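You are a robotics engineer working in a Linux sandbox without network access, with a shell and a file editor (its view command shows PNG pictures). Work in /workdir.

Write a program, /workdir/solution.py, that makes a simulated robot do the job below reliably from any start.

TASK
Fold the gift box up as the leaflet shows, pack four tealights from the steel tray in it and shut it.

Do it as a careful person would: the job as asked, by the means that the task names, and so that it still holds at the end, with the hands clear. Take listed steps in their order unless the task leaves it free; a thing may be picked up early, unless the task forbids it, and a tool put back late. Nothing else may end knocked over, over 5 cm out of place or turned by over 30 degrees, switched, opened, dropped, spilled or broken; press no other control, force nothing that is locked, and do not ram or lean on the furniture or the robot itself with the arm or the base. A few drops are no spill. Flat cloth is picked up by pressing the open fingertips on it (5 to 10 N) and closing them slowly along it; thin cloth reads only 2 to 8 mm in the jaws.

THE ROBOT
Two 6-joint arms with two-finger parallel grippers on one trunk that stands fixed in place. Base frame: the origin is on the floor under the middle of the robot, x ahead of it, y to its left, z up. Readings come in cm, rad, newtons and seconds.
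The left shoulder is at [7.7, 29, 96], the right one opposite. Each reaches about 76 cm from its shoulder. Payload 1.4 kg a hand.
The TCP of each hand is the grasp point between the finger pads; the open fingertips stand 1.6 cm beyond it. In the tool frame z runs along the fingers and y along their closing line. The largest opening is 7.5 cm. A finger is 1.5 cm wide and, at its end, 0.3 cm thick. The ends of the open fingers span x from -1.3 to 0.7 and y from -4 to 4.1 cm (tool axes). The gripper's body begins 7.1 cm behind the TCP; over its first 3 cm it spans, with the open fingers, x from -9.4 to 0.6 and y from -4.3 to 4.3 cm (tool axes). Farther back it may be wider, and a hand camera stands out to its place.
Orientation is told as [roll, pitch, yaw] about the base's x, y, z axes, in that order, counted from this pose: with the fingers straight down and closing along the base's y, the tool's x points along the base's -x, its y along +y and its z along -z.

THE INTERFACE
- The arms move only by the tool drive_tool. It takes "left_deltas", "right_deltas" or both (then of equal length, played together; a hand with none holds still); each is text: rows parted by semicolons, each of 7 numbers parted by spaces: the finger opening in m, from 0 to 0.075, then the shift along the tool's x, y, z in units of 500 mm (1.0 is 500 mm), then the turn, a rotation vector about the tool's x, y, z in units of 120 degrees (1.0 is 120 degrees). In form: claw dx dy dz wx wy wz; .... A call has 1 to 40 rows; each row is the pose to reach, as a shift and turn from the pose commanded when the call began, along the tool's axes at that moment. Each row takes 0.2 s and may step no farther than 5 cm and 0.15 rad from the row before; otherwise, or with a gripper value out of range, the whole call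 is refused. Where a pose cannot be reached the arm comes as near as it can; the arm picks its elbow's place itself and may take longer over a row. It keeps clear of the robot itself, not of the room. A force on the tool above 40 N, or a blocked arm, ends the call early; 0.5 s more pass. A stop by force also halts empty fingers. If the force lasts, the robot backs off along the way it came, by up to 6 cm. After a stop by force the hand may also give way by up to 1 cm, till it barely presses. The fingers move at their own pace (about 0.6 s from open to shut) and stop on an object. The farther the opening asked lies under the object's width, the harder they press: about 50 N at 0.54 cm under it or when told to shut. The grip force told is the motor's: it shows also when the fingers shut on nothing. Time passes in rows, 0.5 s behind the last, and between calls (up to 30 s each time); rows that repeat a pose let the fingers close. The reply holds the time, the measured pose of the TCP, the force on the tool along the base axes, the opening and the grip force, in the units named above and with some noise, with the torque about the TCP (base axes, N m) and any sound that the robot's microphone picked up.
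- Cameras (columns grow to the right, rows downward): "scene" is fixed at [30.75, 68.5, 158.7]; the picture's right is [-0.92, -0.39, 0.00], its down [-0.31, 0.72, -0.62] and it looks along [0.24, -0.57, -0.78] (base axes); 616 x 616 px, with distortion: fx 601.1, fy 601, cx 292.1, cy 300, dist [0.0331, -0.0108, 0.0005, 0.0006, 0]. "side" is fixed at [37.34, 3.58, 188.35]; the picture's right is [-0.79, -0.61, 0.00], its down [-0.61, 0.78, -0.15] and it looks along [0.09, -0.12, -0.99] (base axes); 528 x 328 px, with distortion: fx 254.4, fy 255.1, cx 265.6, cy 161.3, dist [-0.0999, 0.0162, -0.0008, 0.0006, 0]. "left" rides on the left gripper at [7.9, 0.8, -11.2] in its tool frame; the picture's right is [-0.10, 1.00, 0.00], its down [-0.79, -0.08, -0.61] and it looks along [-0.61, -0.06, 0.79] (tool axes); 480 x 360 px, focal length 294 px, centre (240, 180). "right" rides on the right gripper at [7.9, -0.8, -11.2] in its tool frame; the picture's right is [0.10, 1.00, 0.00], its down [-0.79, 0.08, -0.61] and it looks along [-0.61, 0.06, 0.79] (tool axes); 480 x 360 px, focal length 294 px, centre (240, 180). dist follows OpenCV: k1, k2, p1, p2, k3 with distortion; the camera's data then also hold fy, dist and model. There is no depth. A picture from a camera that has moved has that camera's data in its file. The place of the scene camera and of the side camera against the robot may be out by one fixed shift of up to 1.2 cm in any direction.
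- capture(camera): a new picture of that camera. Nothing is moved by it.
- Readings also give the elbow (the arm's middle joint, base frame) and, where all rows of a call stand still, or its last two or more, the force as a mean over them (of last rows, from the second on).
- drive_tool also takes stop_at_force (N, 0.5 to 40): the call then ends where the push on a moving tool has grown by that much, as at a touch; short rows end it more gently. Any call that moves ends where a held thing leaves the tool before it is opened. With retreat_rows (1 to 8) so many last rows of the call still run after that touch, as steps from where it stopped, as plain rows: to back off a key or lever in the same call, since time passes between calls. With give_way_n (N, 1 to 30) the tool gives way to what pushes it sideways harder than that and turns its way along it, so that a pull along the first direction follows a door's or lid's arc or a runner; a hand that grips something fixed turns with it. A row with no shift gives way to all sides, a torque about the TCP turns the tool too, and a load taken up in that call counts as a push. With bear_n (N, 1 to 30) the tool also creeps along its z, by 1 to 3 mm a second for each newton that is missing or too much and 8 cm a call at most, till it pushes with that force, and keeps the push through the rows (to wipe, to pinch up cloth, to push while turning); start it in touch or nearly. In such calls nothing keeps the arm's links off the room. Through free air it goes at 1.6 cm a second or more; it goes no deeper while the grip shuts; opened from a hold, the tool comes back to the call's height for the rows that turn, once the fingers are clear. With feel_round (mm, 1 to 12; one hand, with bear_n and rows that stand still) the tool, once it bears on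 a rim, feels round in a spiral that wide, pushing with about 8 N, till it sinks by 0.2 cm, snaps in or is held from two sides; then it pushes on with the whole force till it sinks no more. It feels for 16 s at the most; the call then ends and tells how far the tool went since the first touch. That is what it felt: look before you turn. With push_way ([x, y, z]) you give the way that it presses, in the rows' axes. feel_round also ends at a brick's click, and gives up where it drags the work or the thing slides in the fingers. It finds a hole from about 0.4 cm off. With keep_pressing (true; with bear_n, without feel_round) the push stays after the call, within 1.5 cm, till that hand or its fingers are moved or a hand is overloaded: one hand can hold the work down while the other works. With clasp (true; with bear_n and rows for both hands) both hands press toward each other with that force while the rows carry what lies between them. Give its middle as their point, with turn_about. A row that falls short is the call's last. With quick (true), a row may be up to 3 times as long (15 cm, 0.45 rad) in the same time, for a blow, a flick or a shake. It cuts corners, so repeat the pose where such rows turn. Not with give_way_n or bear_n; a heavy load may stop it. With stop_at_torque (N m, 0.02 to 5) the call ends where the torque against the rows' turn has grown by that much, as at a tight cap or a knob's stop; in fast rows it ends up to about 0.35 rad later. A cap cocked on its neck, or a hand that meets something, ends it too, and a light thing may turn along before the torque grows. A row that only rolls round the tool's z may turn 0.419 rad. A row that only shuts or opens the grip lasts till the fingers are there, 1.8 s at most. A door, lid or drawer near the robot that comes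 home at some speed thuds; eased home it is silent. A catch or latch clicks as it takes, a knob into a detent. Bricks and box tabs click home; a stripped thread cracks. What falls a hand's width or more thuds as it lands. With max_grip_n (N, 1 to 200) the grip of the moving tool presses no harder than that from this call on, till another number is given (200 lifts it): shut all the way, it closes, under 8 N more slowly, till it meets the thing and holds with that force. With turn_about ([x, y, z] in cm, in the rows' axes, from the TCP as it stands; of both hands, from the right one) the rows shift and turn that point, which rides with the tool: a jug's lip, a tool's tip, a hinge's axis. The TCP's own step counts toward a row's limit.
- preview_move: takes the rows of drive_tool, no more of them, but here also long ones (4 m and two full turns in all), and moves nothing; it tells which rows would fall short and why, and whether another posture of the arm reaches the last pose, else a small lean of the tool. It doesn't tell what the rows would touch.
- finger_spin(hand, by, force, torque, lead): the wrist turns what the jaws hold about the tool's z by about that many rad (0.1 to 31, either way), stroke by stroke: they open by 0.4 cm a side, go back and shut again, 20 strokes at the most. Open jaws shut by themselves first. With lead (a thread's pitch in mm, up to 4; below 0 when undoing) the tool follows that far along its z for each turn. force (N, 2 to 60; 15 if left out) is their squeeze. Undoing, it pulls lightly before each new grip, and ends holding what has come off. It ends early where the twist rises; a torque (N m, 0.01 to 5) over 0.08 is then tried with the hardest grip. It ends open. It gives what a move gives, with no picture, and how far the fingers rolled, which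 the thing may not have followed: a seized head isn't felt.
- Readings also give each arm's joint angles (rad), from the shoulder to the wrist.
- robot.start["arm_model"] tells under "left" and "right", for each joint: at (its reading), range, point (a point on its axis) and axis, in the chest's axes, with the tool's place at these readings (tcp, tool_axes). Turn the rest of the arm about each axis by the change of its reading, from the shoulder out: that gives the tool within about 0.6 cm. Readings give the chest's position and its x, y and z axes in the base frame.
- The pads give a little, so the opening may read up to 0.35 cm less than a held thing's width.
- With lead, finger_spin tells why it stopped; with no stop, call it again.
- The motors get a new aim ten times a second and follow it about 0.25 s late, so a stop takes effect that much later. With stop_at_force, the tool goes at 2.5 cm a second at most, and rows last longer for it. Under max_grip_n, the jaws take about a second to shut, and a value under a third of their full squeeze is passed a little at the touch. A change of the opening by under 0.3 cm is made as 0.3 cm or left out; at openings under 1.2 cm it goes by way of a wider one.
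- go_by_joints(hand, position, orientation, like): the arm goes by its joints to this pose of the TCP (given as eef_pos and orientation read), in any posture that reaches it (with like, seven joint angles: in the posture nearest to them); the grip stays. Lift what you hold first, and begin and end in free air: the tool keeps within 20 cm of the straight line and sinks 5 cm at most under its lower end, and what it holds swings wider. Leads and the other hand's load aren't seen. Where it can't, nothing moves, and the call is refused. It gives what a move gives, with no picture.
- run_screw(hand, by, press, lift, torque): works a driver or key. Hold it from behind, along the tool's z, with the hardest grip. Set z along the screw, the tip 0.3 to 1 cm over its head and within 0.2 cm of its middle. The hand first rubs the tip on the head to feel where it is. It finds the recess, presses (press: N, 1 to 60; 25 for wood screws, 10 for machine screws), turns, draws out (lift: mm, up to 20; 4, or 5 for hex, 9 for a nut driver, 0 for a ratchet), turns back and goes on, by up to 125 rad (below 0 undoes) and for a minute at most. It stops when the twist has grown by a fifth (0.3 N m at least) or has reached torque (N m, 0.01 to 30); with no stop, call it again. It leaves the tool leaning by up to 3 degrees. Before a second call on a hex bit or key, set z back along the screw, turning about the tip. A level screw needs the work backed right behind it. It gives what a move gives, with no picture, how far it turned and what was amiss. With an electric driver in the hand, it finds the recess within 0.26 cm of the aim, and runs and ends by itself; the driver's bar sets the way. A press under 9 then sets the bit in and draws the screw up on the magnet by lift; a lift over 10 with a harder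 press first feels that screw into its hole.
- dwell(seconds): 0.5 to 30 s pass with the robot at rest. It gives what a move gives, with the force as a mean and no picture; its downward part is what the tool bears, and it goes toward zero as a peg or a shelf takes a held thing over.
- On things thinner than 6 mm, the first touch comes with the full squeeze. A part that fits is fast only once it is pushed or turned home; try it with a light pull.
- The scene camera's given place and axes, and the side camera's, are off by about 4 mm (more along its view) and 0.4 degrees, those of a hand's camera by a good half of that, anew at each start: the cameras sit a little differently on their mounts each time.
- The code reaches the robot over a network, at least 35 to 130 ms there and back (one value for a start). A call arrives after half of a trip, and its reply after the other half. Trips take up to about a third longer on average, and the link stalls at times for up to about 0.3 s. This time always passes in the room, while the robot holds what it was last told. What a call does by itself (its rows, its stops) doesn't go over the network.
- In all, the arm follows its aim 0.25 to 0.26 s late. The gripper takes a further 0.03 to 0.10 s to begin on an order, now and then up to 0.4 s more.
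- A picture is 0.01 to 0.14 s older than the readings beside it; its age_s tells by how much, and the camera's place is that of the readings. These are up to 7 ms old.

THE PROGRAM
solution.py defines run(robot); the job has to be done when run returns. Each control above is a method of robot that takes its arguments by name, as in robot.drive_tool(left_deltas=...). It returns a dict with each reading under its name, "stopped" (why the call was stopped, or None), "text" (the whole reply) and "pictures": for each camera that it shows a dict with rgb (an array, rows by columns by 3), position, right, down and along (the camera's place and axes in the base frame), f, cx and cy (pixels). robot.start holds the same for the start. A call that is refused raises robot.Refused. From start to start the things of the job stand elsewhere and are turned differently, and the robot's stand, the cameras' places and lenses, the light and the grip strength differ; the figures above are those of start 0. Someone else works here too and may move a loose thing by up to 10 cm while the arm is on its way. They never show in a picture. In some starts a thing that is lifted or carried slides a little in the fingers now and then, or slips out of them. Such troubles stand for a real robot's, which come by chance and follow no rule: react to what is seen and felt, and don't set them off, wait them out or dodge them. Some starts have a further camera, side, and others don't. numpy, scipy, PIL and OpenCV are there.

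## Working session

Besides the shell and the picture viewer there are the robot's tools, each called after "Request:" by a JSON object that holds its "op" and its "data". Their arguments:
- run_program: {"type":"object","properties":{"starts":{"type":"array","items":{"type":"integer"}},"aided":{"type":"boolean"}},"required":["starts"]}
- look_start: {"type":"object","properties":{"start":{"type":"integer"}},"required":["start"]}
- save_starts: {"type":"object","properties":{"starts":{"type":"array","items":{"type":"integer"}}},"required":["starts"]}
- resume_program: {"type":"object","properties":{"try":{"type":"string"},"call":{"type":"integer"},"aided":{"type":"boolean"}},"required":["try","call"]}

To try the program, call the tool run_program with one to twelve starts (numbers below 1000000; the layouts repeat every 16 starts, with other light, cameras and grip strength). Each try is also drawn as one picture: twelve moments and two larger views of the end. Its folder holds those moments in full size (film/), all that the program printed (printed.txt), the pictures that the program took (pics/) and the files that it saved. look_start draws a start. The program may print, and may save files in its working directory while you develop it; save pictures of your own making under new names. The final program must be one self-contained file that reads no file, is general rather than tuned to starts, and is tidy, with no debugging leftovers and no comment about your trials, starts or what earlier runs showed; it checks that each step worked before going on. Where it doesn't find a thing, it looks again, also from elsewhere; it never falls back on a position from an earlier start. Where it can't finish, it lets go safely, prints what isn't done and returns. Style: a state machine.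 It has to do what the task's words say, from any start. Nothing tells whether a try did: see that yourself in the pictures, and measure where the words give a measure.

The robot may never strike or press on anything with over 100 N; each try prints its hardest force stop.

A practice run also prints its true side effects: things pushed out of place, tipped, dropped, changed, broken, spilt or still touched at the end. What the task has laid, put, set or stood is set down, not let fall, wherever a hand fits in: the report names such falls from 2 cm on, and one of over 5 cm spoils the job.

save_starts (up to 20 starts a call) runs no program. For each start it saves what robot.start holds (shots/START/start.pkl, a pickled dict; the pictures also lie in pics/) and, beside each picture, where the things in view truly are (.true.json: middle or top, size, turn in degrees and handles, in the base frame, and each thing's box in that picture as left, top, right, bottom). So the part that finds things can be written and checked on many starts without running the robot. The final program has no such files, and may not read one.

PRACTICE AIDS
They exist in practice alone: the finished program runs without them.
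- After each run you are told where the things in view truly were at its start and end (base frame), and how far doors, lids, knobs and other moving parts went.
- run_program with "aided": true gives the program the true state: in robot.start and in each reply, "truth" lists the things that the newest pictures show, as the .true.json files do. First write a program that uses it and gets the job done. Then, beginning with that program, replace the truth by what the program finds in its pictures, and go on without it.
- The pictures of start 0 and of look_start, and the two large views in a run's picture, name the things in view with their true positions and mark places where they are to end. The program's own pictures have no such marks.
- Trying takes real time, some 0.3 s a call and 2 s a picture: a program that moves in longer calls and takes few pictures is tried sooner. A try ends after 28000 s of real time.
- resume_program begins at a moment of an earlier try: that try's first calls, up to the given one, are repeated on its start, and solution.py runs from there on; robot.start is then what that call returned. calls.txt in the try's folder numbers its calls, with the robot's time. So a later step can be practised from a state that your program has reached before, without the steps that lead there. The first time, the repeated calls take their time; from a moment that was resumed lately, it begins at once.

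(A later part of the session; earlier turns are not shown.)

```bash
cd /workdir; cat src/c_pictures.py src/d_belief.py
```

```text
# ---------------------------------------------------------------- pictures

class View:
    """A picture with its lens, and the arm readings that go with it."""

    def __init__(self, name, picture, joints, gaps):
        self.name, self.joints, self.gaps = name, joints, gaps
        self.rgb = picture["rgb"]
        axes = np.c_[picture["right"], picture["down"], picture["along"]]
        self.told = pose(Rotation.from_matrix(axes).as_matrix(), picture["position"])
        self.focal = np.array([picture["f"], picture.get("fy", picture["f"])])
        self.centre = np.array([picture["cx"], picture["cy"]]) - 0.5
        self.dist = picture.get("dist")
        light = np.log(cv2.GaussianBlur(self.rgb.astype(np.float32), (0, 0), 0.7) + 8)
        # Red over blue, red over green and brightness, all as logarithms.
        self.tones = np.dstack([light[..., 0] - light[..., 2], light[..., 0] - light[..., 1],
                                light.mean(-1)])
        self.card = self.card_tone()

    def card_tone(self):
        tones = self.tones.reshape(-1, 3)[::7]
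        warm, red, bright = tones.T
        brown = (warm > 0.25) & (warm < 0.85) & (red > 0.08) & (red < 0.33) & (bright > 4.3)
        if brown.sum() < 30:
            return np.array([0.48, 0.18, 5.0])
        tone = np.array([np.percentile(warm[brown], 70, method="nearest"), 0, 0])
        for _ in range(3):
            tone = np.median(tones[brown & (np.abs(warm - tone[0]) < 0.09)], 0)
        return tone

    def is_card(self, tones):
        warm, red, bright = np.moveaxis(tones - self.card, -1, 0)
        return (warm > -0.15) & (warm < 0.35) & (np.abs(red - 0.02) < 0.11) & (bright > -1.3)

    def distortion(self, xy):
        k1, k2, p1, p2, k3 = self.dist
        x, y = xy[..., 0], xy[..., 1]
        r = np.minimum(x * x + y * y, 3.0)
        gain = k1 * r + k2 * r ** 2 + k3 * r ** 3
        return np.stack([x * gain + 2 * p1 * x * y + p2 * (r + 2 * x * x),
                         y * gain + p1 * (r + 2 * y * y) + 2 * p2 * x * y], -1)

    def project(self, camera, points):
        local = apply(inverse(camera), points)
        xy = local[..., :2] / np.maximum(local[..., 2:], 1e-3)
        if self.dist is not None:
            xy = xy + self.distortion(xy)
        return np.where(local[..., 2:] > 1, xy * self.focal + self.centre, -1e4)

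    def rays(self, camera, pixels):
        seen = xy = (np.asarray(pixels, float) - self.centre) / self.focal
        if self.dist is not None:
            for _ in range(8):
                xy = seen - self.distortion(xy)
        return xy @ camera[:3, :2].T + camera[:3, 2]

    def inside(self, pixels, margin=4):
        size = np.array(self.rgb.shape[1::-1])
        return ((pixels > margin) & (pixels < size - 1 - margin)).all(-1)

    def sample(self, pixels):
        pixels = pixels.astype(np.float32)
        return cv2.remap(self.tones, pixels[..., 0], pixels[..., 1], cv2.INTER_LINEAR,
                         borderMode=cv2.BORDER_REPLICATE)

    def card_edges(self, camera, poses):
        """The card's edges that should show: points, pixels, outward normals in the picture,
        panel indices, and whether more card lies behind them."""
        parts = [(apply(poses[name], panel.samples), panel.tangents @ poses[name][:3, :3].T,
                  np.tile(poses[name][:3, 2], (len(panel.samples), 1)),
                  np.full(len(panel.samples), i)) for i, (name, panel) in enumerate(PANELS.items())]
        points, tangents, faces, index = (np.concatenate(part) for part in zip(*parts))
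        sight = points - camera[:3, 3]
        from_above = (sight * faces).sum(1) < 0
        from_outside = (sight * np.cross(tangents, faces)).sum(1) < 0
        points = points + faces * CARD * (from_above != from_outside)[:, None]
        pixels = self.project(camera, points)
        keep = self.inside(pixels)
        points, tangents, index, pixels, from_above = (
            a[keep] for a in (points, tangents, index, pixels, from_above))
        along = self.project(camera, points + 0.05 * tangents) - pixels
        along /= np.linalg.norm(along, axis=1)[:, None] + 1e-9
        normals = np.c_[-along[:, 1], along[:, 0]] * np.where(from_above, 1, -1)[:, None]
        probes = np.vstack([pixels + step * normals for step in (-1.0, 2.5, 5.0)])
        hit, depth = (a.reshape(3, -1)
                      for a in first_hits(poses, camera[:3, 3], self.rays(camera, probes)))
        free = (hit[1] < 0) & (hit[2] < 0)
        backed = (hit[1] >= 0) & (hit[2] >= 0) & (depth[1] > depth[0] + 2.0)
        keep = (hit[0] == index) & (free | backed)
        return points[keep], pixels[keep], normals[keep], index[keep], backed[keep]

    def find_edges(self, pixels, normals, backed, reach):
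        """How far along its normal each edge is found, and whether it is found."""
        steps = np.arange(-reach - 3, reach + 3.01, 0.5)
        lines = pixels[:, None] + steps[:, None] * normals[:, None]
        along = np.c_[-normals[:, 1], normals[:, 0]][:, None]
        tones = sum(self.sample(lines + k * along) for k in (-1.5, 0, 1.5)) / 3
        near = (tones[:, :-12] + tones[:, 2:-10]) / 2
        far = (tones[:, 12:] + tones[:, 10:-2]) / 2
        change = tones[:, 8:-4] - tones[:, 4:-8]
        steps = steps[6:-6]
        onto_table = (self.is_card(near) & (near[..., 0] - far[..., 0] > 0.1)
                      & (far[..., 2] > self.card[2] - 0.7))
        onto_card = self.is_card(near) & self.is_card(far)
        score = np.where(backed[:, None], onto_card * np.abs(change[..., 2]) * 1.4,
                         onto_table * (change[..., 2] - 0.8 * change[..., 0]))
        best = np.argmax(score * (1 - 0.4 * (steps / reach) ** 2), 1)
        peak = np.clip(best, 1, len(steps) - 2)
        a, b, c = (score[np.arange(len(pixels)), peak + k] for k in (-1, 0, 1))
        fine = np.clip(0.5 * (c - a) / np.maximum(2 * b - a - c, 1e-6), -0.5, 0.5)
        return steps[peak] + 0.5 * fine, (best == peak) & (b > 0.1)

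    def find_fingertip(self, expected):
        """The end of a dark finger that enters the picture from below, or None."""
        left, top = np.round(expected).astype(int) - 16
        bright = self.tones[top:top + 40, left:left + 33, 2]
        dark, ground = np.percentile(bright[-6:], 20), np.median(bright[:8])
        if ground - dark < 0.7 or bright[:5].min() < ground - 0.35:
            return None
        labels, _ = ndimage.label(np.exp(bright) < (np.exp(dark) + np.exp(ground)) / 2)
        rows, columns = np.nonzero(labels == np.bincount(labels[-1][labels[-1] > 0]).argmax())
        end = columns[rows <= rows.min() + 3]
        if np.ptp(end) > 13:
            return None
        return np.array([left + end.mean(), top + rows.min() - 0.5])


# ---------------------------------------------------------------- belief

class Belief:
    """An iterated Kalman filter over the box's place, its creases, the table's height,
    and the errors of the joint readings and of the cameras' mounts."""

    PLACE, TABLE, ANGLES, JITTER = slice(0, 3), 3, slice(4, 18), slice(18, 24)
    OFFSETS = {"left": slice(24, 30), "right": slice(30, 36)}
    MOUNTS = {"left": slice(36, 42), "right": slice(42, 48),
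              "scene": slice(48, 54), "side": slice(54, 60)}
    JITTER_SPREAD = [0.1] * 3 + [0.004] * 3

    def __init__(self, chains):
        self.chains = chains
        self.x = np.zeros(60)
        spread = np.zeros(60)
        spread[self.PLACE], spread[self.TABLE] = [2, 2, 0.05], 2.0
        spread[self.ANGLES], spread[self.JITTER] = 0.002, self.JITTER_SPREAD
        for hand in HANDS:
            spread[self.OFFSETS[hand]] = np.radians([1.0, 2.0, 2.5, 3.5, 2.0, 2.5])
            spread[self.MOUNTS[hand]] = [0.2, 0.2, 0.3] + [0.005] * 3
        for name in ("scene", "side"):
            spread[self.MOUNTS[name]] = [0.8, 0.8, 1.0] + [0.007] * 3
        self.cov = np.diag(spread ** 2)

    # -- what is believed

    @property
    def table(self):
        return self.x[self.TABLE]

    @property
    def box(self):
        return pose(rotation([0, 0, self.x[2]]), [self.x[0], self.x[1], self.table])

    @property
    def angles(self):
        return dict(zip(HINGES, np.degrees(self.x[self.ANGLES])))

    def poses(self):
        return panel_poses(self.box, self.angles)

    def doubt(self, hinge):
        i = self.ANGLES.start + HINGES.index(hinge)
        return np.degrees(np.sqrt(self.cov[i, i]))

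    def offsets(self, hand):
        return self.x[self.OFFSETS[hand]]

    def camera(self, view):
        """The camera's pose, and how each unknown would move it."""
        twists = np.zeros((len(self.x), 6))
        mount, jitter = self.x[self.MOUNTS[view.name]], self.x[self.JITTER]
        camera = view.told @ pose(rotation(mount[3:]), mount[:3])
        if view.name in HANDS:
            chain, q = self.chains[view.name], view.joints[view.name]
            tip, points, axes = chain.forward(q + self.offsets(view.name))
            camera = tip @ pose(rotation(jitter[3:]), jitter[:3]) @ inverse(chain.tip(q)) @ camera
            twists[self.OFFSETS[view.name]] = np.c_[np.cross(points, axes), axes]
            twists[self.JITTER] = twists_at(tip[:3, :3], tip[:3, 3])
        twists[self.MOUNTS[view.name]] = twists_at(camera[:3, :3], camera[:3, 3])
        return camera, twists

    # -- what is expected after a deed

    def reset(self, index, value, spread):
        self.x[index] = value
        self.cov[index, :] = self.cov[:, index] = 0
        index = np.arange(len(self.x))[index]
        self.cov[index, index] = np.square(spread)

    def expect_angle(self, hinge, degrees, spread):
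        self.reset(self.ANGLES.start + HINGES.index(hinge), np.radians(degrees), np.radians(spread))

    def expect_shift(self, spread, degrees, box=None):
        if box is not None:
            self.x[self.PLACE] = box[0, 3], box[1, 3], np.arctan2(box[1, 0], box[0, 0])
        self.cov[:3, :3] += np.diag([spread, spread, np.radians(degrees)]) ** 2

    # -- what is measured

    def measure(self, jacobian, residual, noise):
        jacobian = np.atleast_2d(jacobian)
        total = jacobian @ self.cov @ jacobian.T + noise ** 2 * np.eye(len(jacobian))
        gain = np.linalg.solve(total, jacobian @ self.cov).T
        self.x += gain @ np.atleast_1d(residual)
        self.cov -= gain @ jacobian @ self.cov
        self.cov = (self.cov + self.cov.T) / 2

    def see_fingertips(self, view):
        """The hand's own fingertips show how its camera sits."""
        half = view.gaps[view.name] / 2
        for y in ([0.0] if half < 0.05 else [-half - 0.17, half + 0.17] if half > 2 else []):
            tip = self.chains[view.name].tip(view.joints[view.name])
            corner = apply(tip, [0.62, y, -0.1])
            mount = self.x[self.MOUNTS[view.name]]

            def pixel(m):
                return view.project(view.told @ pose(rotation(m[3:]), m[:3]), corner)

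            found = view.find_fingertip(pixel(mount))
            if found is not None:
                jacobian = np.zeros((2, len(self.x)))
                jacobian[:, self.MOUNTS[view.name]] = np.transpose(
                    [(pixel(mount + 1e-3 * e) - pixel(mount)) / 1e-3 for e in np.eye(6)])
                self.measure(jacobian, found - pixel(mount), 1.5)

    def hidden(self, view, camera, points):
        """Which points lie behind an arm, or behind the viewing hand's own fingers."""
        hidden = np.zeros(len(points), bool)
        sight = points - camera[:3, 3]
        for hand in HANDS:
            if hand == view.name:
                continue
            centres, radii = arm_spheres(self.chains[hand], view.joints[hand] + self.offsets(hand))
            centres = centres - camera[:3, 3]
            share = np.clip(sight @ centres.T / (sight ** 2).sum(1)[:, None], 0, 1)
            miss = np.linalg.norm(sight[:, None] * share[..., None] - centres, axis=2)
            hidden |= (miss < radii).any(1)
        return hidden

    def edge_rows(self, view):
        """The edges that should show, with how each unknown would move them in the picture."""
        camera, camera_twists = self.camera(view)
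        poses = self.poses()
        edges = view.card_edges(camera, poses)
        clear = ~self.hidden(view, camera, edges[0])
        points, pixels, normals, index, backed = (a[clear] for a in edges)
        slope = np.stack([((view.project(camera, points + 0.01 * e) - pixels) * normals).sum(1)
                          for e in np.eye(3)], 1) / 0.01
        lever = np.c_[slope, np.cross(points, slope)]
        jacobian = -lever @ camera_twists.T
        jacobian[:, :4] = lever @ twists_at(np.eye(3), self.box[:3, 3])[[0, 1, 5, 2]].T
        axes = np.array([poses[h][:3, :3] @ PANELS[h].axis for h in HINGES])
        pivots = np.array([apply(poses[h], PANELS[h].pivot) for h in HINGES])
        jacobian[:, self.ANGLES] = lever @ np.c_[np.cross(pivots, axes), axes].T * MOVES_WITH[index]
        noise = np.hypot(1.0, 0.15 * np.linalg.norm(slope, axis=1)) * np.where(backed, 1.5, 1)
        return pixels, normals, index, backed, jacobian, noise

    def see(self, view):
        """Fit the card's edges in a picture. Returns, per panel, the edge points that agree
        with the fit and those that should show."""
        if view.name in HANDS:
            self.see_fingertips(view)
        self.reset(self.JITTER, 0, self.JITTER_SPREAD)
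        prior, information, cov = self.x.copy(), np.linalg.inv(self.cov), self.cov
        for widest in (45, 32, 22, 15, 10, 7, 5, 3, 3):
            pixels, normals, index, backed, jacobian, noise = self.edge_rows(view)
            if len(pixels) < 6:
                self.x = prior
                return np.zeros(len(NAMES)), np.zeros(len(NAMES))
            doubt = np.sqrt(((jacobian @ self.cov) * jacobian).sum(1))
            reach = int(np.clip(3 * np.percentile(doubt, 90), 3, widest))
            offsets, found = view.find_edges(pixels, normals, backed, reach)
            found &= np.abs(offsets) < 3 * doubt + 3
            width = np.minimum(3 * doubt + 3, reach)
            step = np.zeros(len(prior))
            for share in (1, 0.6, 0.4, 0.3):
                miss = offsets - jacobian @ step
                weight = (found / (1 + (miss / (share * width)) ** 2) ** 2
                          / np.maximum(noise, width / 3) ** 2)
                cov = np.linalg.inv(information + jacobian.T @ (jacobian * weight[:, None]))
                step = cov @ (jacobian.T @ (weight * offsets) - information @ (self.x - prior))
            self.x += step
        self.cov = (cov + cov.T) / 2
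        agree = found & (np.abs(offsets - jacobian @ step) < 1.5)
        return (np.bincount(index[agree], minlength=len(NAMES)),
                np.bincount(index, minlength=len(NAMES)))


# Spheres that cover the hand: x, y, z from the fingertips, and a radius.
HAND_SPHERES = np.array([
    (-0.5, 0, -1, 1.3), (-1.5, 0, -3.5, 2.5), (-2, 0, -7, 3.5), (-6.5, 0, -7, 3.5),
    (-2, 3, -9, 3), (-2, -3, -9, 3), (-7, 3, -9, 3), (-7, -3, -9, 3),
    (-4.4, 0, -13, 3.5), (-4.4, 0, -17, 3.8), (2, 0, -12.8, 1.2), (5, 0, -12.8, 1.2),
    (7.9, 0, -12.8, 2.2)])


def arm_spheres(chain, q):
    tip, points, _ = chain.forward(q)
    links = [a + (b - a) * share for a, b in zip(points[1:4], points[2:5])
             for share in np.linspace(0, 1, 6)]
    return (np.vstack([apply(tip, HAND_SPHERES[:, :3]), links]),
            np.r_[HAND_SPHERES[:, 3], np.full(len(links), 4.5)])
```

```bash
cd /workdir; cat src/e_arms.py dev.py
```

```text
# ---------------------------------------------------------------- moving the arms

STIFFNESS = np.array([80, 80, 80, 12, 10, 10.0])  # of the joints, N m per rad
DEAD_BAND = np.array([0.006, 0.024, 0.016, 0.026, 0.019, 0.016])  # from their friction, rad


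class Stop:
    """A place on a hand's way: the tip's pose, the opening, and the force to push with
    at a point that lies `aside` along the fingers' closing line."""

    def __init__(self, tip, gap=None, force=(0, 0, 0), speed=2.5, aside=0.0):
        self.tip, self.gap, self.speed = tip, gap, speed
        self.force = np.r_[force, np.cross(aside * tip[:3, 1], force)]


class Arm:
    """Turns ways of the true fingertips into commands that allow for the joints' offsets,
    friction and softness."""

    def __init__(self, hand, chain, belief, reply):
        self.hand, self.chain, self.belief = hand, chain, belief
        self.read(reply)
        self.restart()

    def restart(self):
        self.command = self.chain.tip(self.joints)
        self.aim, self.lead = self.joints.copy(), np.zeros(6)
        self.gap, self.force = self.opening, np.zeros(6)

    def read(self, reply):
        self.joints = np.array(reply[self.hand + "_joint angles"])[JOINTS]
        self.opening = reply[self.hand + "_finger_gap"]
        self.squeeze = reply[self.hand + "_grip_force"]

    @property
    def tip(self):
        return self.chain.tip(self.joints + self.belief.offsets(self.hand))

    @property
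    def aimed_tip(self):
        return self.chain.tip(self.aim + self.belief.offsets(self.hand))

    def solve(self, tip, near=None):
        """The joint readings at which the true fingertips stand at a pose."""
        offsets = self.belief.offsets(self.hand)
        low, high = self.chain.limits.T + offsets + [[0.06], [-0.06]]
        low[2] = max(low[2], 0.5)
        start = self.chain.guess(tip) if near is None else near + offsets
        return self.chain.solve(tip, start, low, high) - offsets

    def shortfall(self, tip):
        return apart(tip, self.chain.tip(self.solve(tip) + self.belief.offsets(self.hand)))

    def steps(self, stops):
        """Joint aims, openings and forces, one for each row."""
        tip, q, gap, force, steps = self.aimed_tip, self.aim, self.gap, self.force, []
        for stop in stops:
            end_gap = gap if stop.gap is None else stop.gap
            distance, angle = apart(tip, stop.tip)
            count = int(np.ceil(max(distance / stop.speed, angle / min(0.13, 0.1 * stop.speed),
                                    abs(end_gap - gap) / 2.5,
                                    np.linalg.norm(stop.force[:3] - force[:3]) / 4, 0.1) - 0.05))
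            for i in range(1, count + 1):
                share = i / count
                q = self.solve(between(tip, stop.tip, share), q)
                steps.append((q, gap + share * (end_gap - gap), force + share * (stop.force - force)))
            tip, gap, force = stop.tip, end_gap, stop.force
        return steps

    def command_for(self, q, lead, force):
        torque = self.chain.jacobian(q).T @ force / 100
        low, high = self.chain.limits.T + [[0.005], [-0.005]]
        return self.chain.tip(np.clip(q + lead + torque / STIFFNESS, low, high))

    def commands(self, steps):
        """Lead each joint by its dead band in the way that it goes."""
        rows = []
        for q, gap, force in steps:
            rate = np.clip((q - self.aim) / 0.003, -1, 1)
            self.lead = rate * DEAD_BAND + (1 - np.abs(rate)) * self.lead * 0.7
            self.aim, self.gap, self.force = q, gap, force
            rows.append((self.command_for(q, self.lead, force), gap))
        return rows

    def correction(self):
        """A row that takes up what the joints still lack of their aims."""
        lack = self.aim - self.joints
        onward = np.sign(lack) * np.maximum(np.sign(lack) * self.lead + np.abs(lack), DEAD_BAND)
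        self.lead = np.where(np.abs(lack) > 0.003, np.clip(onward, -2 * DEAD_BAND, 2 * DEAD_BAND),
                             0.5 * self.lead)
        return [(self.command_for(self.aim, self.lead, self.force), self.gap)]


class Stopped(Exception):
    """A move that the robot cut short."""


class Body:
    """The robot: both arms and the cameras."""

    def __init__(self, robot):
        self.robot = robot
        start = robot.start
        chest = pose(np.array(start["chest axes"]).T, start["chest position"])
        chains = {hand: Chain(start["arm_model"][hand], chest) for hand in HANDS}
        self.belief = Belief(chains)
        self.arms = {hand: Arm(hand, chains[hand], self.belief, start) for hand in HANDS}
        self.fixed_cameras = [name for name in start["pictures"] if name not in HANDS]
        self.heard = ""

    def call(self, control, **arguments):
        reply = getattr(self.robot, control)(**arguments)
        if "left_joint angles" in reply:
            for arm in self.arms.values():
                arm.read(reply)
        self.heard += "".join(line for line in reply["text"].split("\n") if "sound" in line)
        return reply

    def view(self, name):
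        picture = self.call("capture", camera=name)["pictures"][name]
        return View(name, picture, {hand: arm.joints for hand, arm in self.arms.items()},
                    {hand: arm.opening for hand, arm in self.arms.items()})

    def wait(self, seconds):
        self.call("dwell", seconds=seconds)

    def play(self, rows, **options):
        """Send rows (tip pose, opening) for one hand or both, split where they step too far."""
        length = max(len(r) for r in rows.values())
        rows = {hand: r + r[-1:] * (length - len(r)) for hand, r in rows.items()}
        last = {hand: self.arms[hand].command for hand in rows}
        fine = {hand: [] for hand in rows}
        to_tcp = inverse(TIP)
        for i in range(length):
            spans = [apart(last[hand] @ to_tcp, rows[hand][i][0] @ to_tcp) for hand in rows]
            parts = int(max(max(d / 4.7, a / 0.147) for d, a in spans)) + 1
            for hand in rows:
                tip, gap = rows[hand][i]
                fine[hand] += [(between(last[hand], tip, (k + 1) / parts), gap) for k in range(parts)]
                last[hand] = tip
        for first in range(0, len(next(iter(fine.values()))), 40):
            texts = {}
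            for hand, all_rows in fine.items():
                origin, lines = inverse(self.arms[hand].command @ to_tcp), []
                for tip, gap in all_rows[first:first + 40]:
                    delta = origin @ tip @ to_tcp
                    numbers = np.r_[np.clip(gap, 0, 7.5) / 100, delta[:3, 3] / 50,
                                    rotation_vector(delta[:3, :3]) / np.radians(120)]
                    lines.append(" ".join(f"{n:.6f}" for n in numbers))
                    self.arms[hand].command = tip
                texts[hand + "_deltas"] = "; ".join(lines)
            reply = self.call("drive_tool", **texts, **options)
            if reply["stopped"]:
                for hand in rows:
                    self.arms[hand].restart()
                raise Stopped(reply["stopped"])
            if "short by" in reply["text"]:
                for hand in rows:
                    self.arms[hand].restart()
                raise Stopped("a pose was out of reach")

    def move(self, hand, *stops, **options):
        self.move_both({hand: stops}, **options)

    def move_both(self, ways, **options):
        self.play({hand: self.arms[hand].commands(self.arms[hand].steps(stops))
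                   for hand, stops in ways.items()}, **options)

    def settle(self, hand, tolerance=0.2, tries=3):
        """Bring a hand that is in free air to where it was sent."""
        arm = self.arms[hand]
        for _ in range(tries):
            if apart(arm.tip, arm.aimed_tip)[0] < tolerance:
                break
            self.play({hand: arm.correction()})

    def swing(self, hand, tip):
        """Go by the joints; this also makes the robot's own aim known again."""
        arm = self.arms[hand]
        q = arm.solve(tip)
        command = arm.chain.tip(q)
        tcp = command @ inverse(TIP)
        self.call("go_by_joints", hand=hand, position=tcp[:3, 3].tolist(),
                  orientation=Rotation.from_matrix(tcp[:3, :3] @ FINGERS_DOWN).as_euler("xyz").tolist(),
                  like=np.insert(q, 2, 0).tolist())
        arm.command, arm.aim, arm.lead, arm.force = command, q, np.zeros(6), np.zeros(6)
"""Development helpers (not part of the solution)."""
import glob, pickle, os, sys
SRC=''.join(open(f).read() for f in sorted(glob.glob('/workdir/src/*.py')))
exec(compile(SRC,'/workdir/v/all.py','exec'),globals())
open('/workdir/v/all.py','w').write(SRC)
np.set_printoptions(linewidth=220,suppress=True,precision=2)
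TRUE={'front wall':'front','wall top':'rim','inner wall':'inner','back wall':'back','lid':'lid','lid flap':'flap','right side':'side+','left side':'side-','right front ear':'front ear+','left front ear':'front ear-','right back ear':'back ear+','left back ear':'back ear-','right lid wing':'wing+','left lid wing':'wing-'}
def short(n): return n.replace('front ear','fe').replace('back ear','be').replace('side','s').replace('wing','w')
class Spy:
    """Wraps the robot: counts calls, keeps the truth."""
    def __init__(s,robot,n=0):
        s.r=robot; s.start=robot.start; s.Refused=robot.Refused; s.n=n; s.truth={}; s.lights=[]; s.last=robot.start; s.note(robot.start)
    def note(s,r):
        if 't' in r: s.last=r
        for t in r.get('truth') or []: s.truth[t['name']]=dict(t,n=s.n)
        if r.get('truth'): s.lights=[t for t in r['truth'] if t['name']=='tealight']
        txt=[l for l in r.get('text','').split('\n') if any(w in l for w in('short','sound','stop','clear')) and 'so far' not in l]
        if txt or r.get('stopped'): print('   [%d] !!'%s.n,[t[:150] for t in txt] or r.get('stopped'))
    def __getattr__(s,k):
        def f(**a):
            s.n+=1; r=getattr(s.r,k)(**a); s.note(r); return r
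        return f
    def angles(s): return ' '.join('%s=%.1f%s'%(short(TRUE[n[9:]]),t['now'],'' if t['n']==s.n else '?') for n,t in sorted(s.truth.items()) if 'now' in t and abs(t['now'])>0.5)
    def box(s):
        b=s.truth.get('gift box'); return '' if not b else '%s %.0f tilt %s'%(b['centre'],b['yaw'],b['tilt'])
def draw(belief,view,k=1):
    im=cv2.resize(view.rgb[:,:,::-1],None,fx=k,fy=k,interpolation=cv2.INTER_CUBIC).copy()
    pix,nor,idx,backed,_,_=belief.edge_rows(view)
    if len(pix):
        off,ok=view.find_edges(pix,nor,backed,3); ok&=np.abs(off)<1.5
        for a,c,o in zip(pix,backed,ok): cv2.circle(im,tuple(((a+.5)*k*8).astype(int)-4),9,((255,0,0) if c else (0,160,0)) if o else (0,0,255),-1,cv2.LINE_AA,3)
    return im
def say(body,hand,tag=''):
    a=body.arms[hand]; I=inverse(body.belief.box); p=(I@a.tip)[:3,3]; d=(I@a.aimed_tip)[:3,3]; spy=body.robot
    r=np.degrees(I[:3,:3]@rotation_vector(a.tip[:3,:3]@a.aimed_tip[:3,:3].T))
    print('[%d] %-12s %s tip %s err %s rot %s gap %.2f grip %.1f | %s | %s'%(spy.n,tag,hand[0],p,p-d,np.round(r),a.opening,a.squeeze,spy.angles(),spy.box()))
def look(body,name,tag='',k=1):
    v=body.view(name); b=body.belief; ag,sh=b.see(v)
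    cv2.imwrite('fit_%03d_%s.png'%(body.robot.n,name),draw(b,v,k))
    print('[%d] look %s %s %d/%d box %s %.1f table %.2f | %s'%(body.robot.n,name,tag,ag.sum(),sh.sum(),b.x[:2],np.degrees(b.x[2]),b.table,' '.join('%s=%.0f~%.0f'%(short(h),a,b.doubt(h)) for h,a in b.angles.items() if abs(a)>2)))
    return v
def save(obj,body,name):
    r=body.robot; body.robot=None
    pickle.dump((obj,body,r.n,r.truth),open(name+'.pkl','wb')); body.robot=r; print('CHECKPOINT',name,'call',r.n)
def restore(path,robot):
    obj,body,n,truth=pickle.load(open(path,'rb')); body.robot=Spy(robot,n); body.robot.truth={**truth,**body.robot.truth}; return obj,body
START=int(os.getcwd().split('start')[-1]) if 'start' in os.getcwd() else -1
if START>=0: sys.stdout=open('log.txt','w',buffering=1)
def rebase(b,robot,n):
    """Continue with an older belief from a later moment."""
    b.robot.n=n
    for h,a in b.arms.items():
        a.read(robot.start); a.gap=a.opening
        if a.tip[2,3]>b.belief.table+2: b.swing(h,a.tip)
NAME={v:'gift box '+k for k,v in TRUE.items()}
def crease_frame(be,name,along):
    """x: inward, z: up, origin on the table under the crease."""
    p=PANELS[name]; out=np.cross([0,0,1],p.axis)
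    m=pose(np.c_[-out,np.cross([0,0,1],-out),[0,0,1]],[*p.pivot[:2],0])
    m[:3,3]+=np.abs(p.axis)*along
    return be.poses()[p.parent]@m
def best_yaw(arm,C,x=0,tilts=(0,35)):
    best=[]
    for yaw in (90,-90):
        cost=0
        for t in tilts:
            T=C@pose(ry(t)@attitude(yaw,0),[x,0,1]); q=arm.solve(T); d,an=arm.shortfall(T)
            cost+=d+10*an+0.3*abs(q[5])
        best.append((cost,yaw))
    return min(best)[1]
```

```bash
cd /workdir; cat ex.py solution.py
```

```text
from dev import *
L,R=HANDS
class X:
    def __init__(s,b): s.b=b; s.be=b.belief; s.spy=b.robot
    def ang(s,name):
        t=s.spy.truth.get(NAME[name]); return t['now'] if t else 0.0
    def tot(s,name): return s.ang('rim')+s.ang('inner') if name in('rim','inner') else s.ang(name)
    def cheat(s,shift=0.7):
        for n in HINGES:
            if abs(s.ang(n))>1: s.be.expect_angle(n,s.ang(n),2)
        s.be.expect_shift(shift,2)
    def goto(s,H,name,along):
        b=s.b; a=b.arms[H]; C=crease_frame(s.be,name,along); yaw=best_yaw(a,C)
        b.swing(H,C@pose(attitude(yaw,0),[-1,0,14])); s.cheat(); look(b,H); return yaw
    def pinch(s,H,name,along,r,yaw,d=None,tmax=30,end=None,N=16,P=30,hold=0,top=None,step=1):
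        b=s.b; a=b.arms[H]; be=s.be; spy=s.spy
        C=crease_frame(be,name,along)
        b.move(H,Stop(C@pose(attitude(yaw,0),[-1,0,8]),7.5)); s.cheat(); look(b,H)
        C=crease_frame(be,name,along); a0=max(0,s.tot(name))
        dmax=7.0-r*cos(a0)-(0.3 if a0>5 else 0); d=dmax if d is None else min(d,dmax)
        side=np.sign((attitude(yaw)[:,1])[0]); t0=0
        def S(t,g,P,share=1.0,gap=None,v=1.0):
            return Stop(C@pose(ry(t+t0)@attitude(yaw,0),[d-g/2*cos(t),0,0.26+g/2*sin(t)]),gap,[0,0,-P],v,side*g/2*share)
        def state():
            m=inverse(C)@a.tip; y=m[:3,1]*side
            return -np.degrees(np.arcsin(y[2])),m[:3,3]+y*a.opening/2
        def txt():
            t,p=state(); return '%.0f(g%.2f N%.0f t%.0f x%.1f P%.0f)'%(s.tot(name),a.opening,a.squeeze,t,p[0],spy.last[H+'_force'][2])
        b.move(H,Stop(C@pose(attitude(yaw,0),[d-3.75,0,1]),7.5)); b.settle(H)
        b.move(H,S(-2,7.5,0,v=0.7),S(-2,7.5,20,0)); print('%s yaw %d a0 %.0f d %.2f: down %s'%(name,yaw,a0,d,txt()),end=' ')
        t0=state()[0]+2; g0=d+r*cos(a0); sh=0.4 if a0<5 else 0.9
        rows=a.commands(a.steps([S(-2,7.5,26,sh)]))
        rows+=[(q[0],max(0,g0-2.0)) for q in a.commands(a.steps([S(-2,g0,26,sh)]*5))]
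        b.play({H:rows},max_grip_n=N); a.gap=g0-2; print('catch',txt(),end=' ')
        if a0<5: d=a.opening-r
        ov=r*sin(a0)
        def geom(A):
            x,z=d+r*cos(A),r*sin(A); c=np.hypot(x,z)
            return np.degrees(np.arctan2(z,x)-np.arcsin(ov/c))-2*max(0,1-(A-a0)/30),np.sqrt(c*c-ov*ov)
        path=[]
        for A in np.arange(a0,top or 120,5):
            t,g=geom(A)
            if t>tmax: break
            path.append((t,g))
            if A-t>65: break
        if end is not None:
            t,g=path[-1]; gend=max(0.25,d*cos(t)+r*cos(end-t)+0.26)
            for gg in np.linspace(g,gend,7)[1:]: path.append((t,gg))
        for i in range(0,len(path),step):
            try: b.move(H,*[S(t,g,P,gap=max(0,g-2,path[-1][1]-0.3 if end else 0),v=0.6) for t,g in path[i:i+step]]); print(txt(),end=' ')
            except Stopped: t,g=state()[0],a.opening; hold=0; break
            t,g=path[min(i+step,len(path))-1]
        for h in range(hold if a.opening<g+0.6 else 0): b.wait(15); print('hold',txt(),end=' ')
        a.gap=a.opening; b.move(H,S(t,6.5,P*0.6,gap=6.5,v=0.5),S(t,6.5,0))
        m=S(t,6.5,0); m.tip=m.tip@pose(place=(0,0,-5)); b.move(H,m,Stop(C@pose(attitude(yaw,0),[-1,0,9]),7.5))
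        b.view(H); print('\n   -> rest',spy.angles(),spy.box())
    def park(s,H):
        a=s.b.arms[H]; m=a.aimed_tip.copy(); m[2,3]=max(m[2,3],s.be.table+13); s.b.move(H,Stop(m,speed=4))
        k=1 if H==L else -1
        s.b.swing(H,pose(attitude(0),[30,42*k,94]))
    def hold(s,H,xy,att,P=15,see=True):
        b=s.b
        b.swing(H,s.be.box@pose(att,[*xy,13]))
        if see: look(b,H)
        B=s.be.box
        b.move(H,Stop(b.arms[H].aimed_tip,0),max_grip_n=200)
        b.move(H,Stop(B@pose(att,[*xy,2]),0,speed=4),Stop(B@pose(att,[*xy,0.2]),speed=1),Stop(B@pose(att,[*xy,0.2]),0,[0,0,-P]))
        say(b,H,'holding')
    def unhold(s,H):
        a=s.b.arms[H]; m=a.aimed_tip.copy(); s.b.move(H,Stop(m)); s.park(H)
    def ear(s,H,name,end=168,yaw=0,hold=10,rad=4.2,step=99):
        b=s.b; be=s.be; a=b.arms[H]; k=1 if name[-1]=='+' else -1; f=-1 if 'front' in name else 1
        att=attitude(90*f+yaw)
        b.move(H,Stop(be.box@pose(att,[6*k,9*f,12]),0,speed=4),max_grip_n=200); s.cheat(0.3); look(b,H)
        ang=dict(be.angles); a0=ang[name]
        def at(A,off,z=2.6):
            ang[name]=A; P=panel_poses(be.box,ang)[name]
            p=apply(P,[k*(8.15+2.0),f*(8.32+rad),-off]); 
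            return pose(be.box[:3,:3]@att,[p[0],p[1],be.table+z])
        st=at(a0,2.2); up=st.copy(); up[2,3]+=5
        b.move(H,Stop(up),Stop(st)); b.settle(H)
        As=np.linspace(a0,end,12)
        for i in range(0,12,step):
            b.move(H,*[Stop(at(A,0.6),speed=1.5) for A in As[i:i+step]]); say(b,H,'%d'%As[min(11,i+step-1)])
        b.settle(H); b.wait(hold); say(b,H,'held')
        m=at(end-35,1.2); m2=m.copy(); m2[2,3]+=6
        b.move(H,Stop(m),Stop(m2)); s.cheat(0.3); b.view(H); say(b,H,'rest')
    def drag(s,H,xy,yaw,goal,P=9):
        b=s.b; be=s.be; a=b.arms[H]; G=pose(attitude(yaw),[*xy,0.2])
        b.swing(H,be.box@pose(place=(0,0,11))@G); b.move(H,Stop(a.aimed_tip,7.0),max_grip_n=200); look(b,H)
        B=be.box; b.move(H,Stop(B@pose(place=(0,0,1.5))@G,speed=4),Stop(B@G,speed=1),Stop(B@G,None,[0,0,-P])); say(b,H,'pressed')
        held=inverse(a.tip)@B; T=pose(rz(goal[2]),[goal[0],goal[1],be.table])
        way=T@G; d=(way-B@G)[:3,3]; f=d/np.linalg.norm(d)*0.3*P
        b.move(H,Stop(B@G,None,f+[0,0,-P]),Stop(way,None,f+[0,0,-P],speed=1.5),Stop(way,None,[0,0,-P])); now=a.tip@held
        print('dragged to',now[:3,3],np.degrees(np.arctan2(now[1,0],now[0,0])),spy_box(s),s.spy.last[H+'_force'])
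        m=a.tip.copy(); up=m.copy(); up[2,3]+=11
        b.move(H,Stop(m),Stop(up,speed=4)); be.expect_shift(1,3,now); look(b,H); print(s.spy.box())
def spy_box(s): return s.spy.box()
def leaning(yaw,toward,lean): return rz(toward)@ry(lean)@rz(-toward)@attitude(yaw)
def spheres_of(arm,tip,near=None):
    q=arm.solve(tip,near)+arm.belief.offsets(arm.hand); d,an=apart(tip,arm.chain.tip(q))
    return arm_spheres(arm.chain,q)+(d+10*an,)
def gap_between(A,B): return (np.linalg.norm(A[0][:,None]-B[0],axis=2)-A[1][:,None]-B[1]).min()
def card_points(be,angles=None):
    P=panel_poses(be.box,angles or be.angles); p=np.vstack([apply(P[n],PANELS[n].samples) for n in NAMES]); return p[p[:,2]>be.table+1]
def choose_hold(b,H,places,others,cards):
    be=b.belief; a=b.arms[H]; o=b.arms[L if H==R else R]; O=[spheres_of(o,t) for t in others]; print('other shortfall',np.round([x[2] for x in O],1))
    O=(np.vstack([x[0] for x in O]),np.concatenate([x[1] for x in O])); best=[]
    for xy in places:
        p=apply(be.box,[*xy,0.2]); off=p-a.chain.points[0]; bearing=np.degrees(np.arctan2(off[1],off[0]))
        for roll in (-90,-45,0,45,90):
            for tw,lean in [(0,0)]+[(t,l) for t in (-60,-30,0,30,60) for l in (20,35)]:
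                T=pose(leaning(bearing+roll,bearing+180+tw,lean),p); S=spheres_of(a,T)
                g1=gap_between(S,O); g2=min(gap_between((S[0][1:],S[1][1:]),(cards,np.zeros(len(cards)))),(S[0][3:,2]-S[1][3:]).min()-be.table)
                best.append((min(g1,4)+2*min(g2,1.5)-5*S[2]-0.02*lean-0.005*abs(roll),xy,roll,tw,lean,round(g1,1),round(g2,1),round(S[2],1),T))
    best=max(best,key=lambda t:t[0]); print('hold',best[1:-1]); return best[-1]
def hold_at(x,H,T,P=22):
    b=x.b; B0=x.be.box; up=lambda h: pose(place=(0,0,h))@x.be.box@inverse(B0)@T
    b.swing(H,up(11)); b.move(H,Stop(b.arms[H].aimed_tip,0),max_grip_n=200); look(b,H)
    b.move(H,Stop(up(2),speed=4),Stop(up(0),speed=1),Stop(up(0),0,[0,0,-P])); say(b,H,'holding')
import sys; sys.path.insert(0,'/workdir')
from ex import *
def run(robot):
    (yaw,),b=restore('/workdir/runs/027_start4/front.pkl',robot); b.robot.n+=1; x=X(b); be=b.belief; a=b.arms[L]
    C=crease_frame(be,'front',0); side=np.sign(attitude(yaw)[0,1])
    def F(t,xz,g=0): # outer tip at xz
        return C@pose(ry(t)@attitude(yaw),[xz[0]+g/2*cos(t),0,xz[1]-g/2*sin(t)])
    def two(o,i,f=(0,0),v=1):
        d=np.subtract(i,o); g=np.hypot(*d); return Stop(F(-np.degrees(np.arctan2(d[1],d[0])),o,g),g,C[:3,:3]@[f[0],0,f[1]],v,side*g/2)
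    st=F(-40,(-5.3,0.8),7.5)
    b.move(L,Stop(a.aimed_tip,7.5),Stop(st@pose(place=(0,0,-7))),Stop(st,speed=1.5),max_grip_n=25); say(b,L,'start')
    arc=lambda A: Stop(F(-40,(-4.2*cos(A)-0.13,4.2*sin(A)),7.5),None,C[:3,:3]@[2*sin(A),0,2*cos(A)],1,-side*3.75)
    b.move(L,*[arc(A) for A in (18,30,45,60,75,90)],Stop(F(-52,(0.1,4.6),7.5),None,C[:3,:3]@[3,0,0],1,-side*3.75)); say(b,L,'90')
    for o,i,f in (((0.1,4.6),(2.6,7.9),(3,0)),((0,4.4),(3.4,6.0),(3,-2)),((0,4.1),(3.6,4.5),(2,-6)),((0,3.2),(3.5,3.2),(1,-10)),((0,2.2),(2.7,2.2),(0,-12)),((0,1.6),(1.6,1.6),(0,-12)),((0,1.6),(0.5,1.6),(0,-12))):
        b.move(L,two(o,i,f)); say(b,L,str(i))
        if i[1]==3.2: b.view('scene')
    b.move(L,Stop(a.aimed_tip,0,[0,0,-8]),Stop(a.aimed_tip,0,[0,0,-8]),max_grip_n=50); say(b,L,'squeeze')
    save((yaw,),b,'squeezed')
    b.view('scene')
    b.move(L,Stop(a.aimed_tip,2.5),Stop(a.aimed_tip,6)); say(b,L,'open')
    b.move(L,Stop(a.aimed_tip@pose(place=(0,0,-8)),6)); b.view(L); say(b,L,'up'); print(b.heard)
    save((yaw,),b,'end')
```

```bash
cd /workdir; cat runs/029_start4/log.txt; ls runs/029_start4 runs/029_start4/film runs/029_start4/pics | tail -50; cat mont.py; ls start0/pics
```

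```text
[300] start        l tip [  0.4  -11.26   3.05] err [ 0.4  -0.18 -0.16] rot [-0. -1.  0.] gap 7.51 grip 0.0 | front=31.3 inner=65.9 fe-=96.4 s-=63.2 fe+=93.5 s+=67.5 rim=4.0 | [40.9, 10.7, 74.1] -176 tilt 0
[301] 90           l tip [ 0.24 -6.65  6.9 ] err [ 0.24 -0.41 -0.65] rot [-2. -0. -0.] gap 7.51 grip 0.6 | front=85.0 inner=65.8 fe-=98.7 s-=63.2 fe+=95.2 s+=67.5 rim=3.2 | [41.0, 10.7, 74.1] -176 tilt 0
[302] (2.6, 7.9)   l tip [ 0.24 -7.24  6.06] err [ 0.24  0.06 -0.19] rot [-0. -0. -0.] gap 5.58 grip 1.0 | front=88.2 inner=62.1 fe-=100.7 s-=63.4 fe+=97.4 s+=67.8 rim=1.8 | [41.0, 10.7, 74.1] -176 tilt 0
[303] (3.4, 6.0)   l tip [ 0.15 -6.43  5.33] err [0.15 0.52 0.13] rot [ 2. -0.  0.] gap 3.71 grip 0.1 | front=99.1 inner=63.6 fe-=120.8 s-=67.8 fe+=121.4 s+=68.2 rim=3.7 | [41.0, 10.7, 74.1] -176 tilt 0
[304] (3.6, 4.5)   l tip [ 0.16 -6.45  5.64] err [0.16 0.4  1.34] rot [ 2. -0.  0.] gap 3.67 grip 0.1 | front=100.2 inner=62.2 fe-=123.9 s-=69.0 fe+=123.7 s+=69.1 rim=6.3 | [41.0, 10.7, 74.1] -176 tilt 0
[305] (3.5, 3.2)   l tip [ 0.1  -6.33  5.7 ] err [0.1  0.57 2.5 ] rot [ 3. -1.  0.] gap 3.37 grip 0.0 | front=100.4 inner=62.3 fe-=125.6 s-=69.7 fe+=125.4 s+=69.8 rim=8.0 | [41.0, 10.7, 74.1] -176 tilt 0
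[307] (2.7, 2.2)   l tip [ 0.24 -6.27  5.36] err [0.24 1.03 3.16] rot [ 3. -1.  1.] gap 2.69 grip 0.7 | front=100.3 inner=62.9 fe-=127.4 s-=70.6 fe+=127.4 s+=70.8 rim=9.7 | [41.0, 10.7, 74.1] -176 tilt 0
[308] (1.6, 1.6)   l tip [ 0.38 -5.97  4.91] err [0.38 1.88 3.31] rot [ 5. -1.  0.] gap 1.70 grip 3.4 | front=99.9 inner=64.0 fe-=128.6 s-=71.4 fe+=128.6 s+=71.5 rim=10.7 | [41.0, 10.7, 74.1] -176 tilt 0
[309] (0.5, 1.6)   l tip [ 0.15 -6.3   5.3 ] err [0.14 2.1  3.7 ] rot [5. 0. 0.] gap 1.02 grip 0.1 | front=99.2 inner=65.9 fe-=128.4 s-=71.5 fe+=129.0 s+=71.6 rim=10.0 | [41.0, 10.7, 74.1] -176 tilt 0
[310] squeeze      l tip [ 0.01 -6.74  5.31] err [0.   1.66 3.71] rot [5. 0. 0.] gap 0.00 grip 28.0 | front=99.6 inner=66.6 fe-=129.8 s-=72.1 fe+=131.3 s+=71.2 rim=9.8 | [41.0, 10.7, 74.1] -176 tilt 0
CHECKPOINT squeezed call 310
[312] open         l tip [ 0.16 -9.43  3.29] err [ 0.16 -1.03  1.69] rot [-2. -0.  0.] gap 5.98 grip 2.1 | front=29.4 inner=105.3 fe-=76.4 s-=70.7 fe+=94.1 s+=71.1 rim=7.4 | [41.0, 10.7, 74.1] -176 tilt 0
[314] up           l tip [-0.35 -8.94  9.31] err [-0.35 -0.54 -0.29] rot [-1.  1.  0.] gap 5.98 grip 0.0 | front=44.6 inner=72.1 fe-=78.1 s-=68.5 fe+=94.0 s+=71.1 rim=4.1 | [41.0, 10.7, 74.1] -176 tilt 0

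CHECKPOINT end call 314
runs/029_start4:
calls.txt
end.pkl
film
film.png
log.txt
pics
printed.txt
solution.py
squeezed.pkl

runs/029_start4/film:
00_541s.png
01_541s.png
02_541s.png
03_541s.png
04_541s.png
05_554s.png
06_554s.png
07_559s.png
08_559s.png
09_559s.png
10_562s.png
11_562s.png

runs/029_start4/pics:
349_scene.json
349_scene.png
356_scene.json
356_scene.png
361_scene.json
361_scene.png
364_left.json
364_left.png
import sys, cv2, numpy as np
# mont.py out cols scale files...
out,cols,k=sys.argv[1],int(sys.argv[2]),float(sys.argv[3]); ims=[]
for f in sys.argv[4:]:
    im=cv2.resize(cv2.imread(f),None,fx=k,fy=k,interpolation=cv2.INTER_CUBIC if k>1 else cv2.INTER_AREA)
    cv2.putText(im,f.split('/')[-1][:-4],(4,14),0,0.5,(0,255,255),1); ims.append(im)
H=max(i.shape[0] for i in ims); W=max(i.shape[1] for i in ims); rows=-(-len(ims)//cols)
o=np.zeros((rows*H,cols*W,3),np.uint8)
for n,i in enumerate(ims): o[n//cols*H:n//cols*H+i.shape[0],n%cols*W:n%cols*W+i.shape[1]]=i
cv2.imwrite(out,o)
000_left.json
000_left.png
000_right.json
000_right.png
000_scene.json
000_scene.png
000_side.json
000_side.png
```

View /workdir/runs/029_start4/pics/356_scene.png

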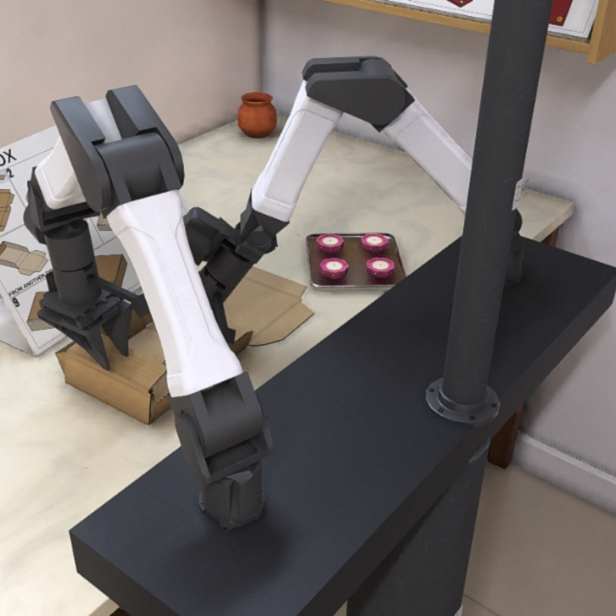

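View /workdir/start0/pics/000_scene.png

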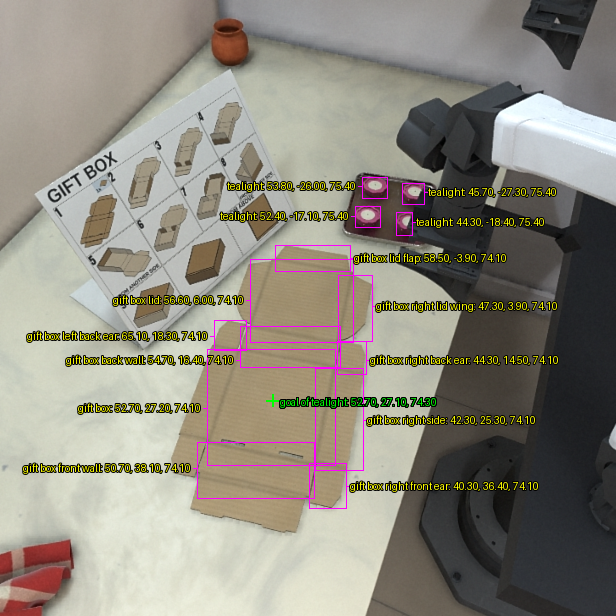

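```bash
cd /workdir; python3 -c "
import cv2,numpy as np
ims=[cv2.resize(cv2.imread('runs/029_start4/pics/%s_scene.png'%n)[250:440,20:260],None,fx=2.5,fy=2.5,interpolation=cv2.INTER_CUBIC) for n in (349,356,361)]
ims=[np.clip(255*(i/255.)**0.7,0,255).astype(np.uint8) for i in ims]
cv2.imwrite('v/z.png',np.hstack(ims))"
```

```text
(no output)
```

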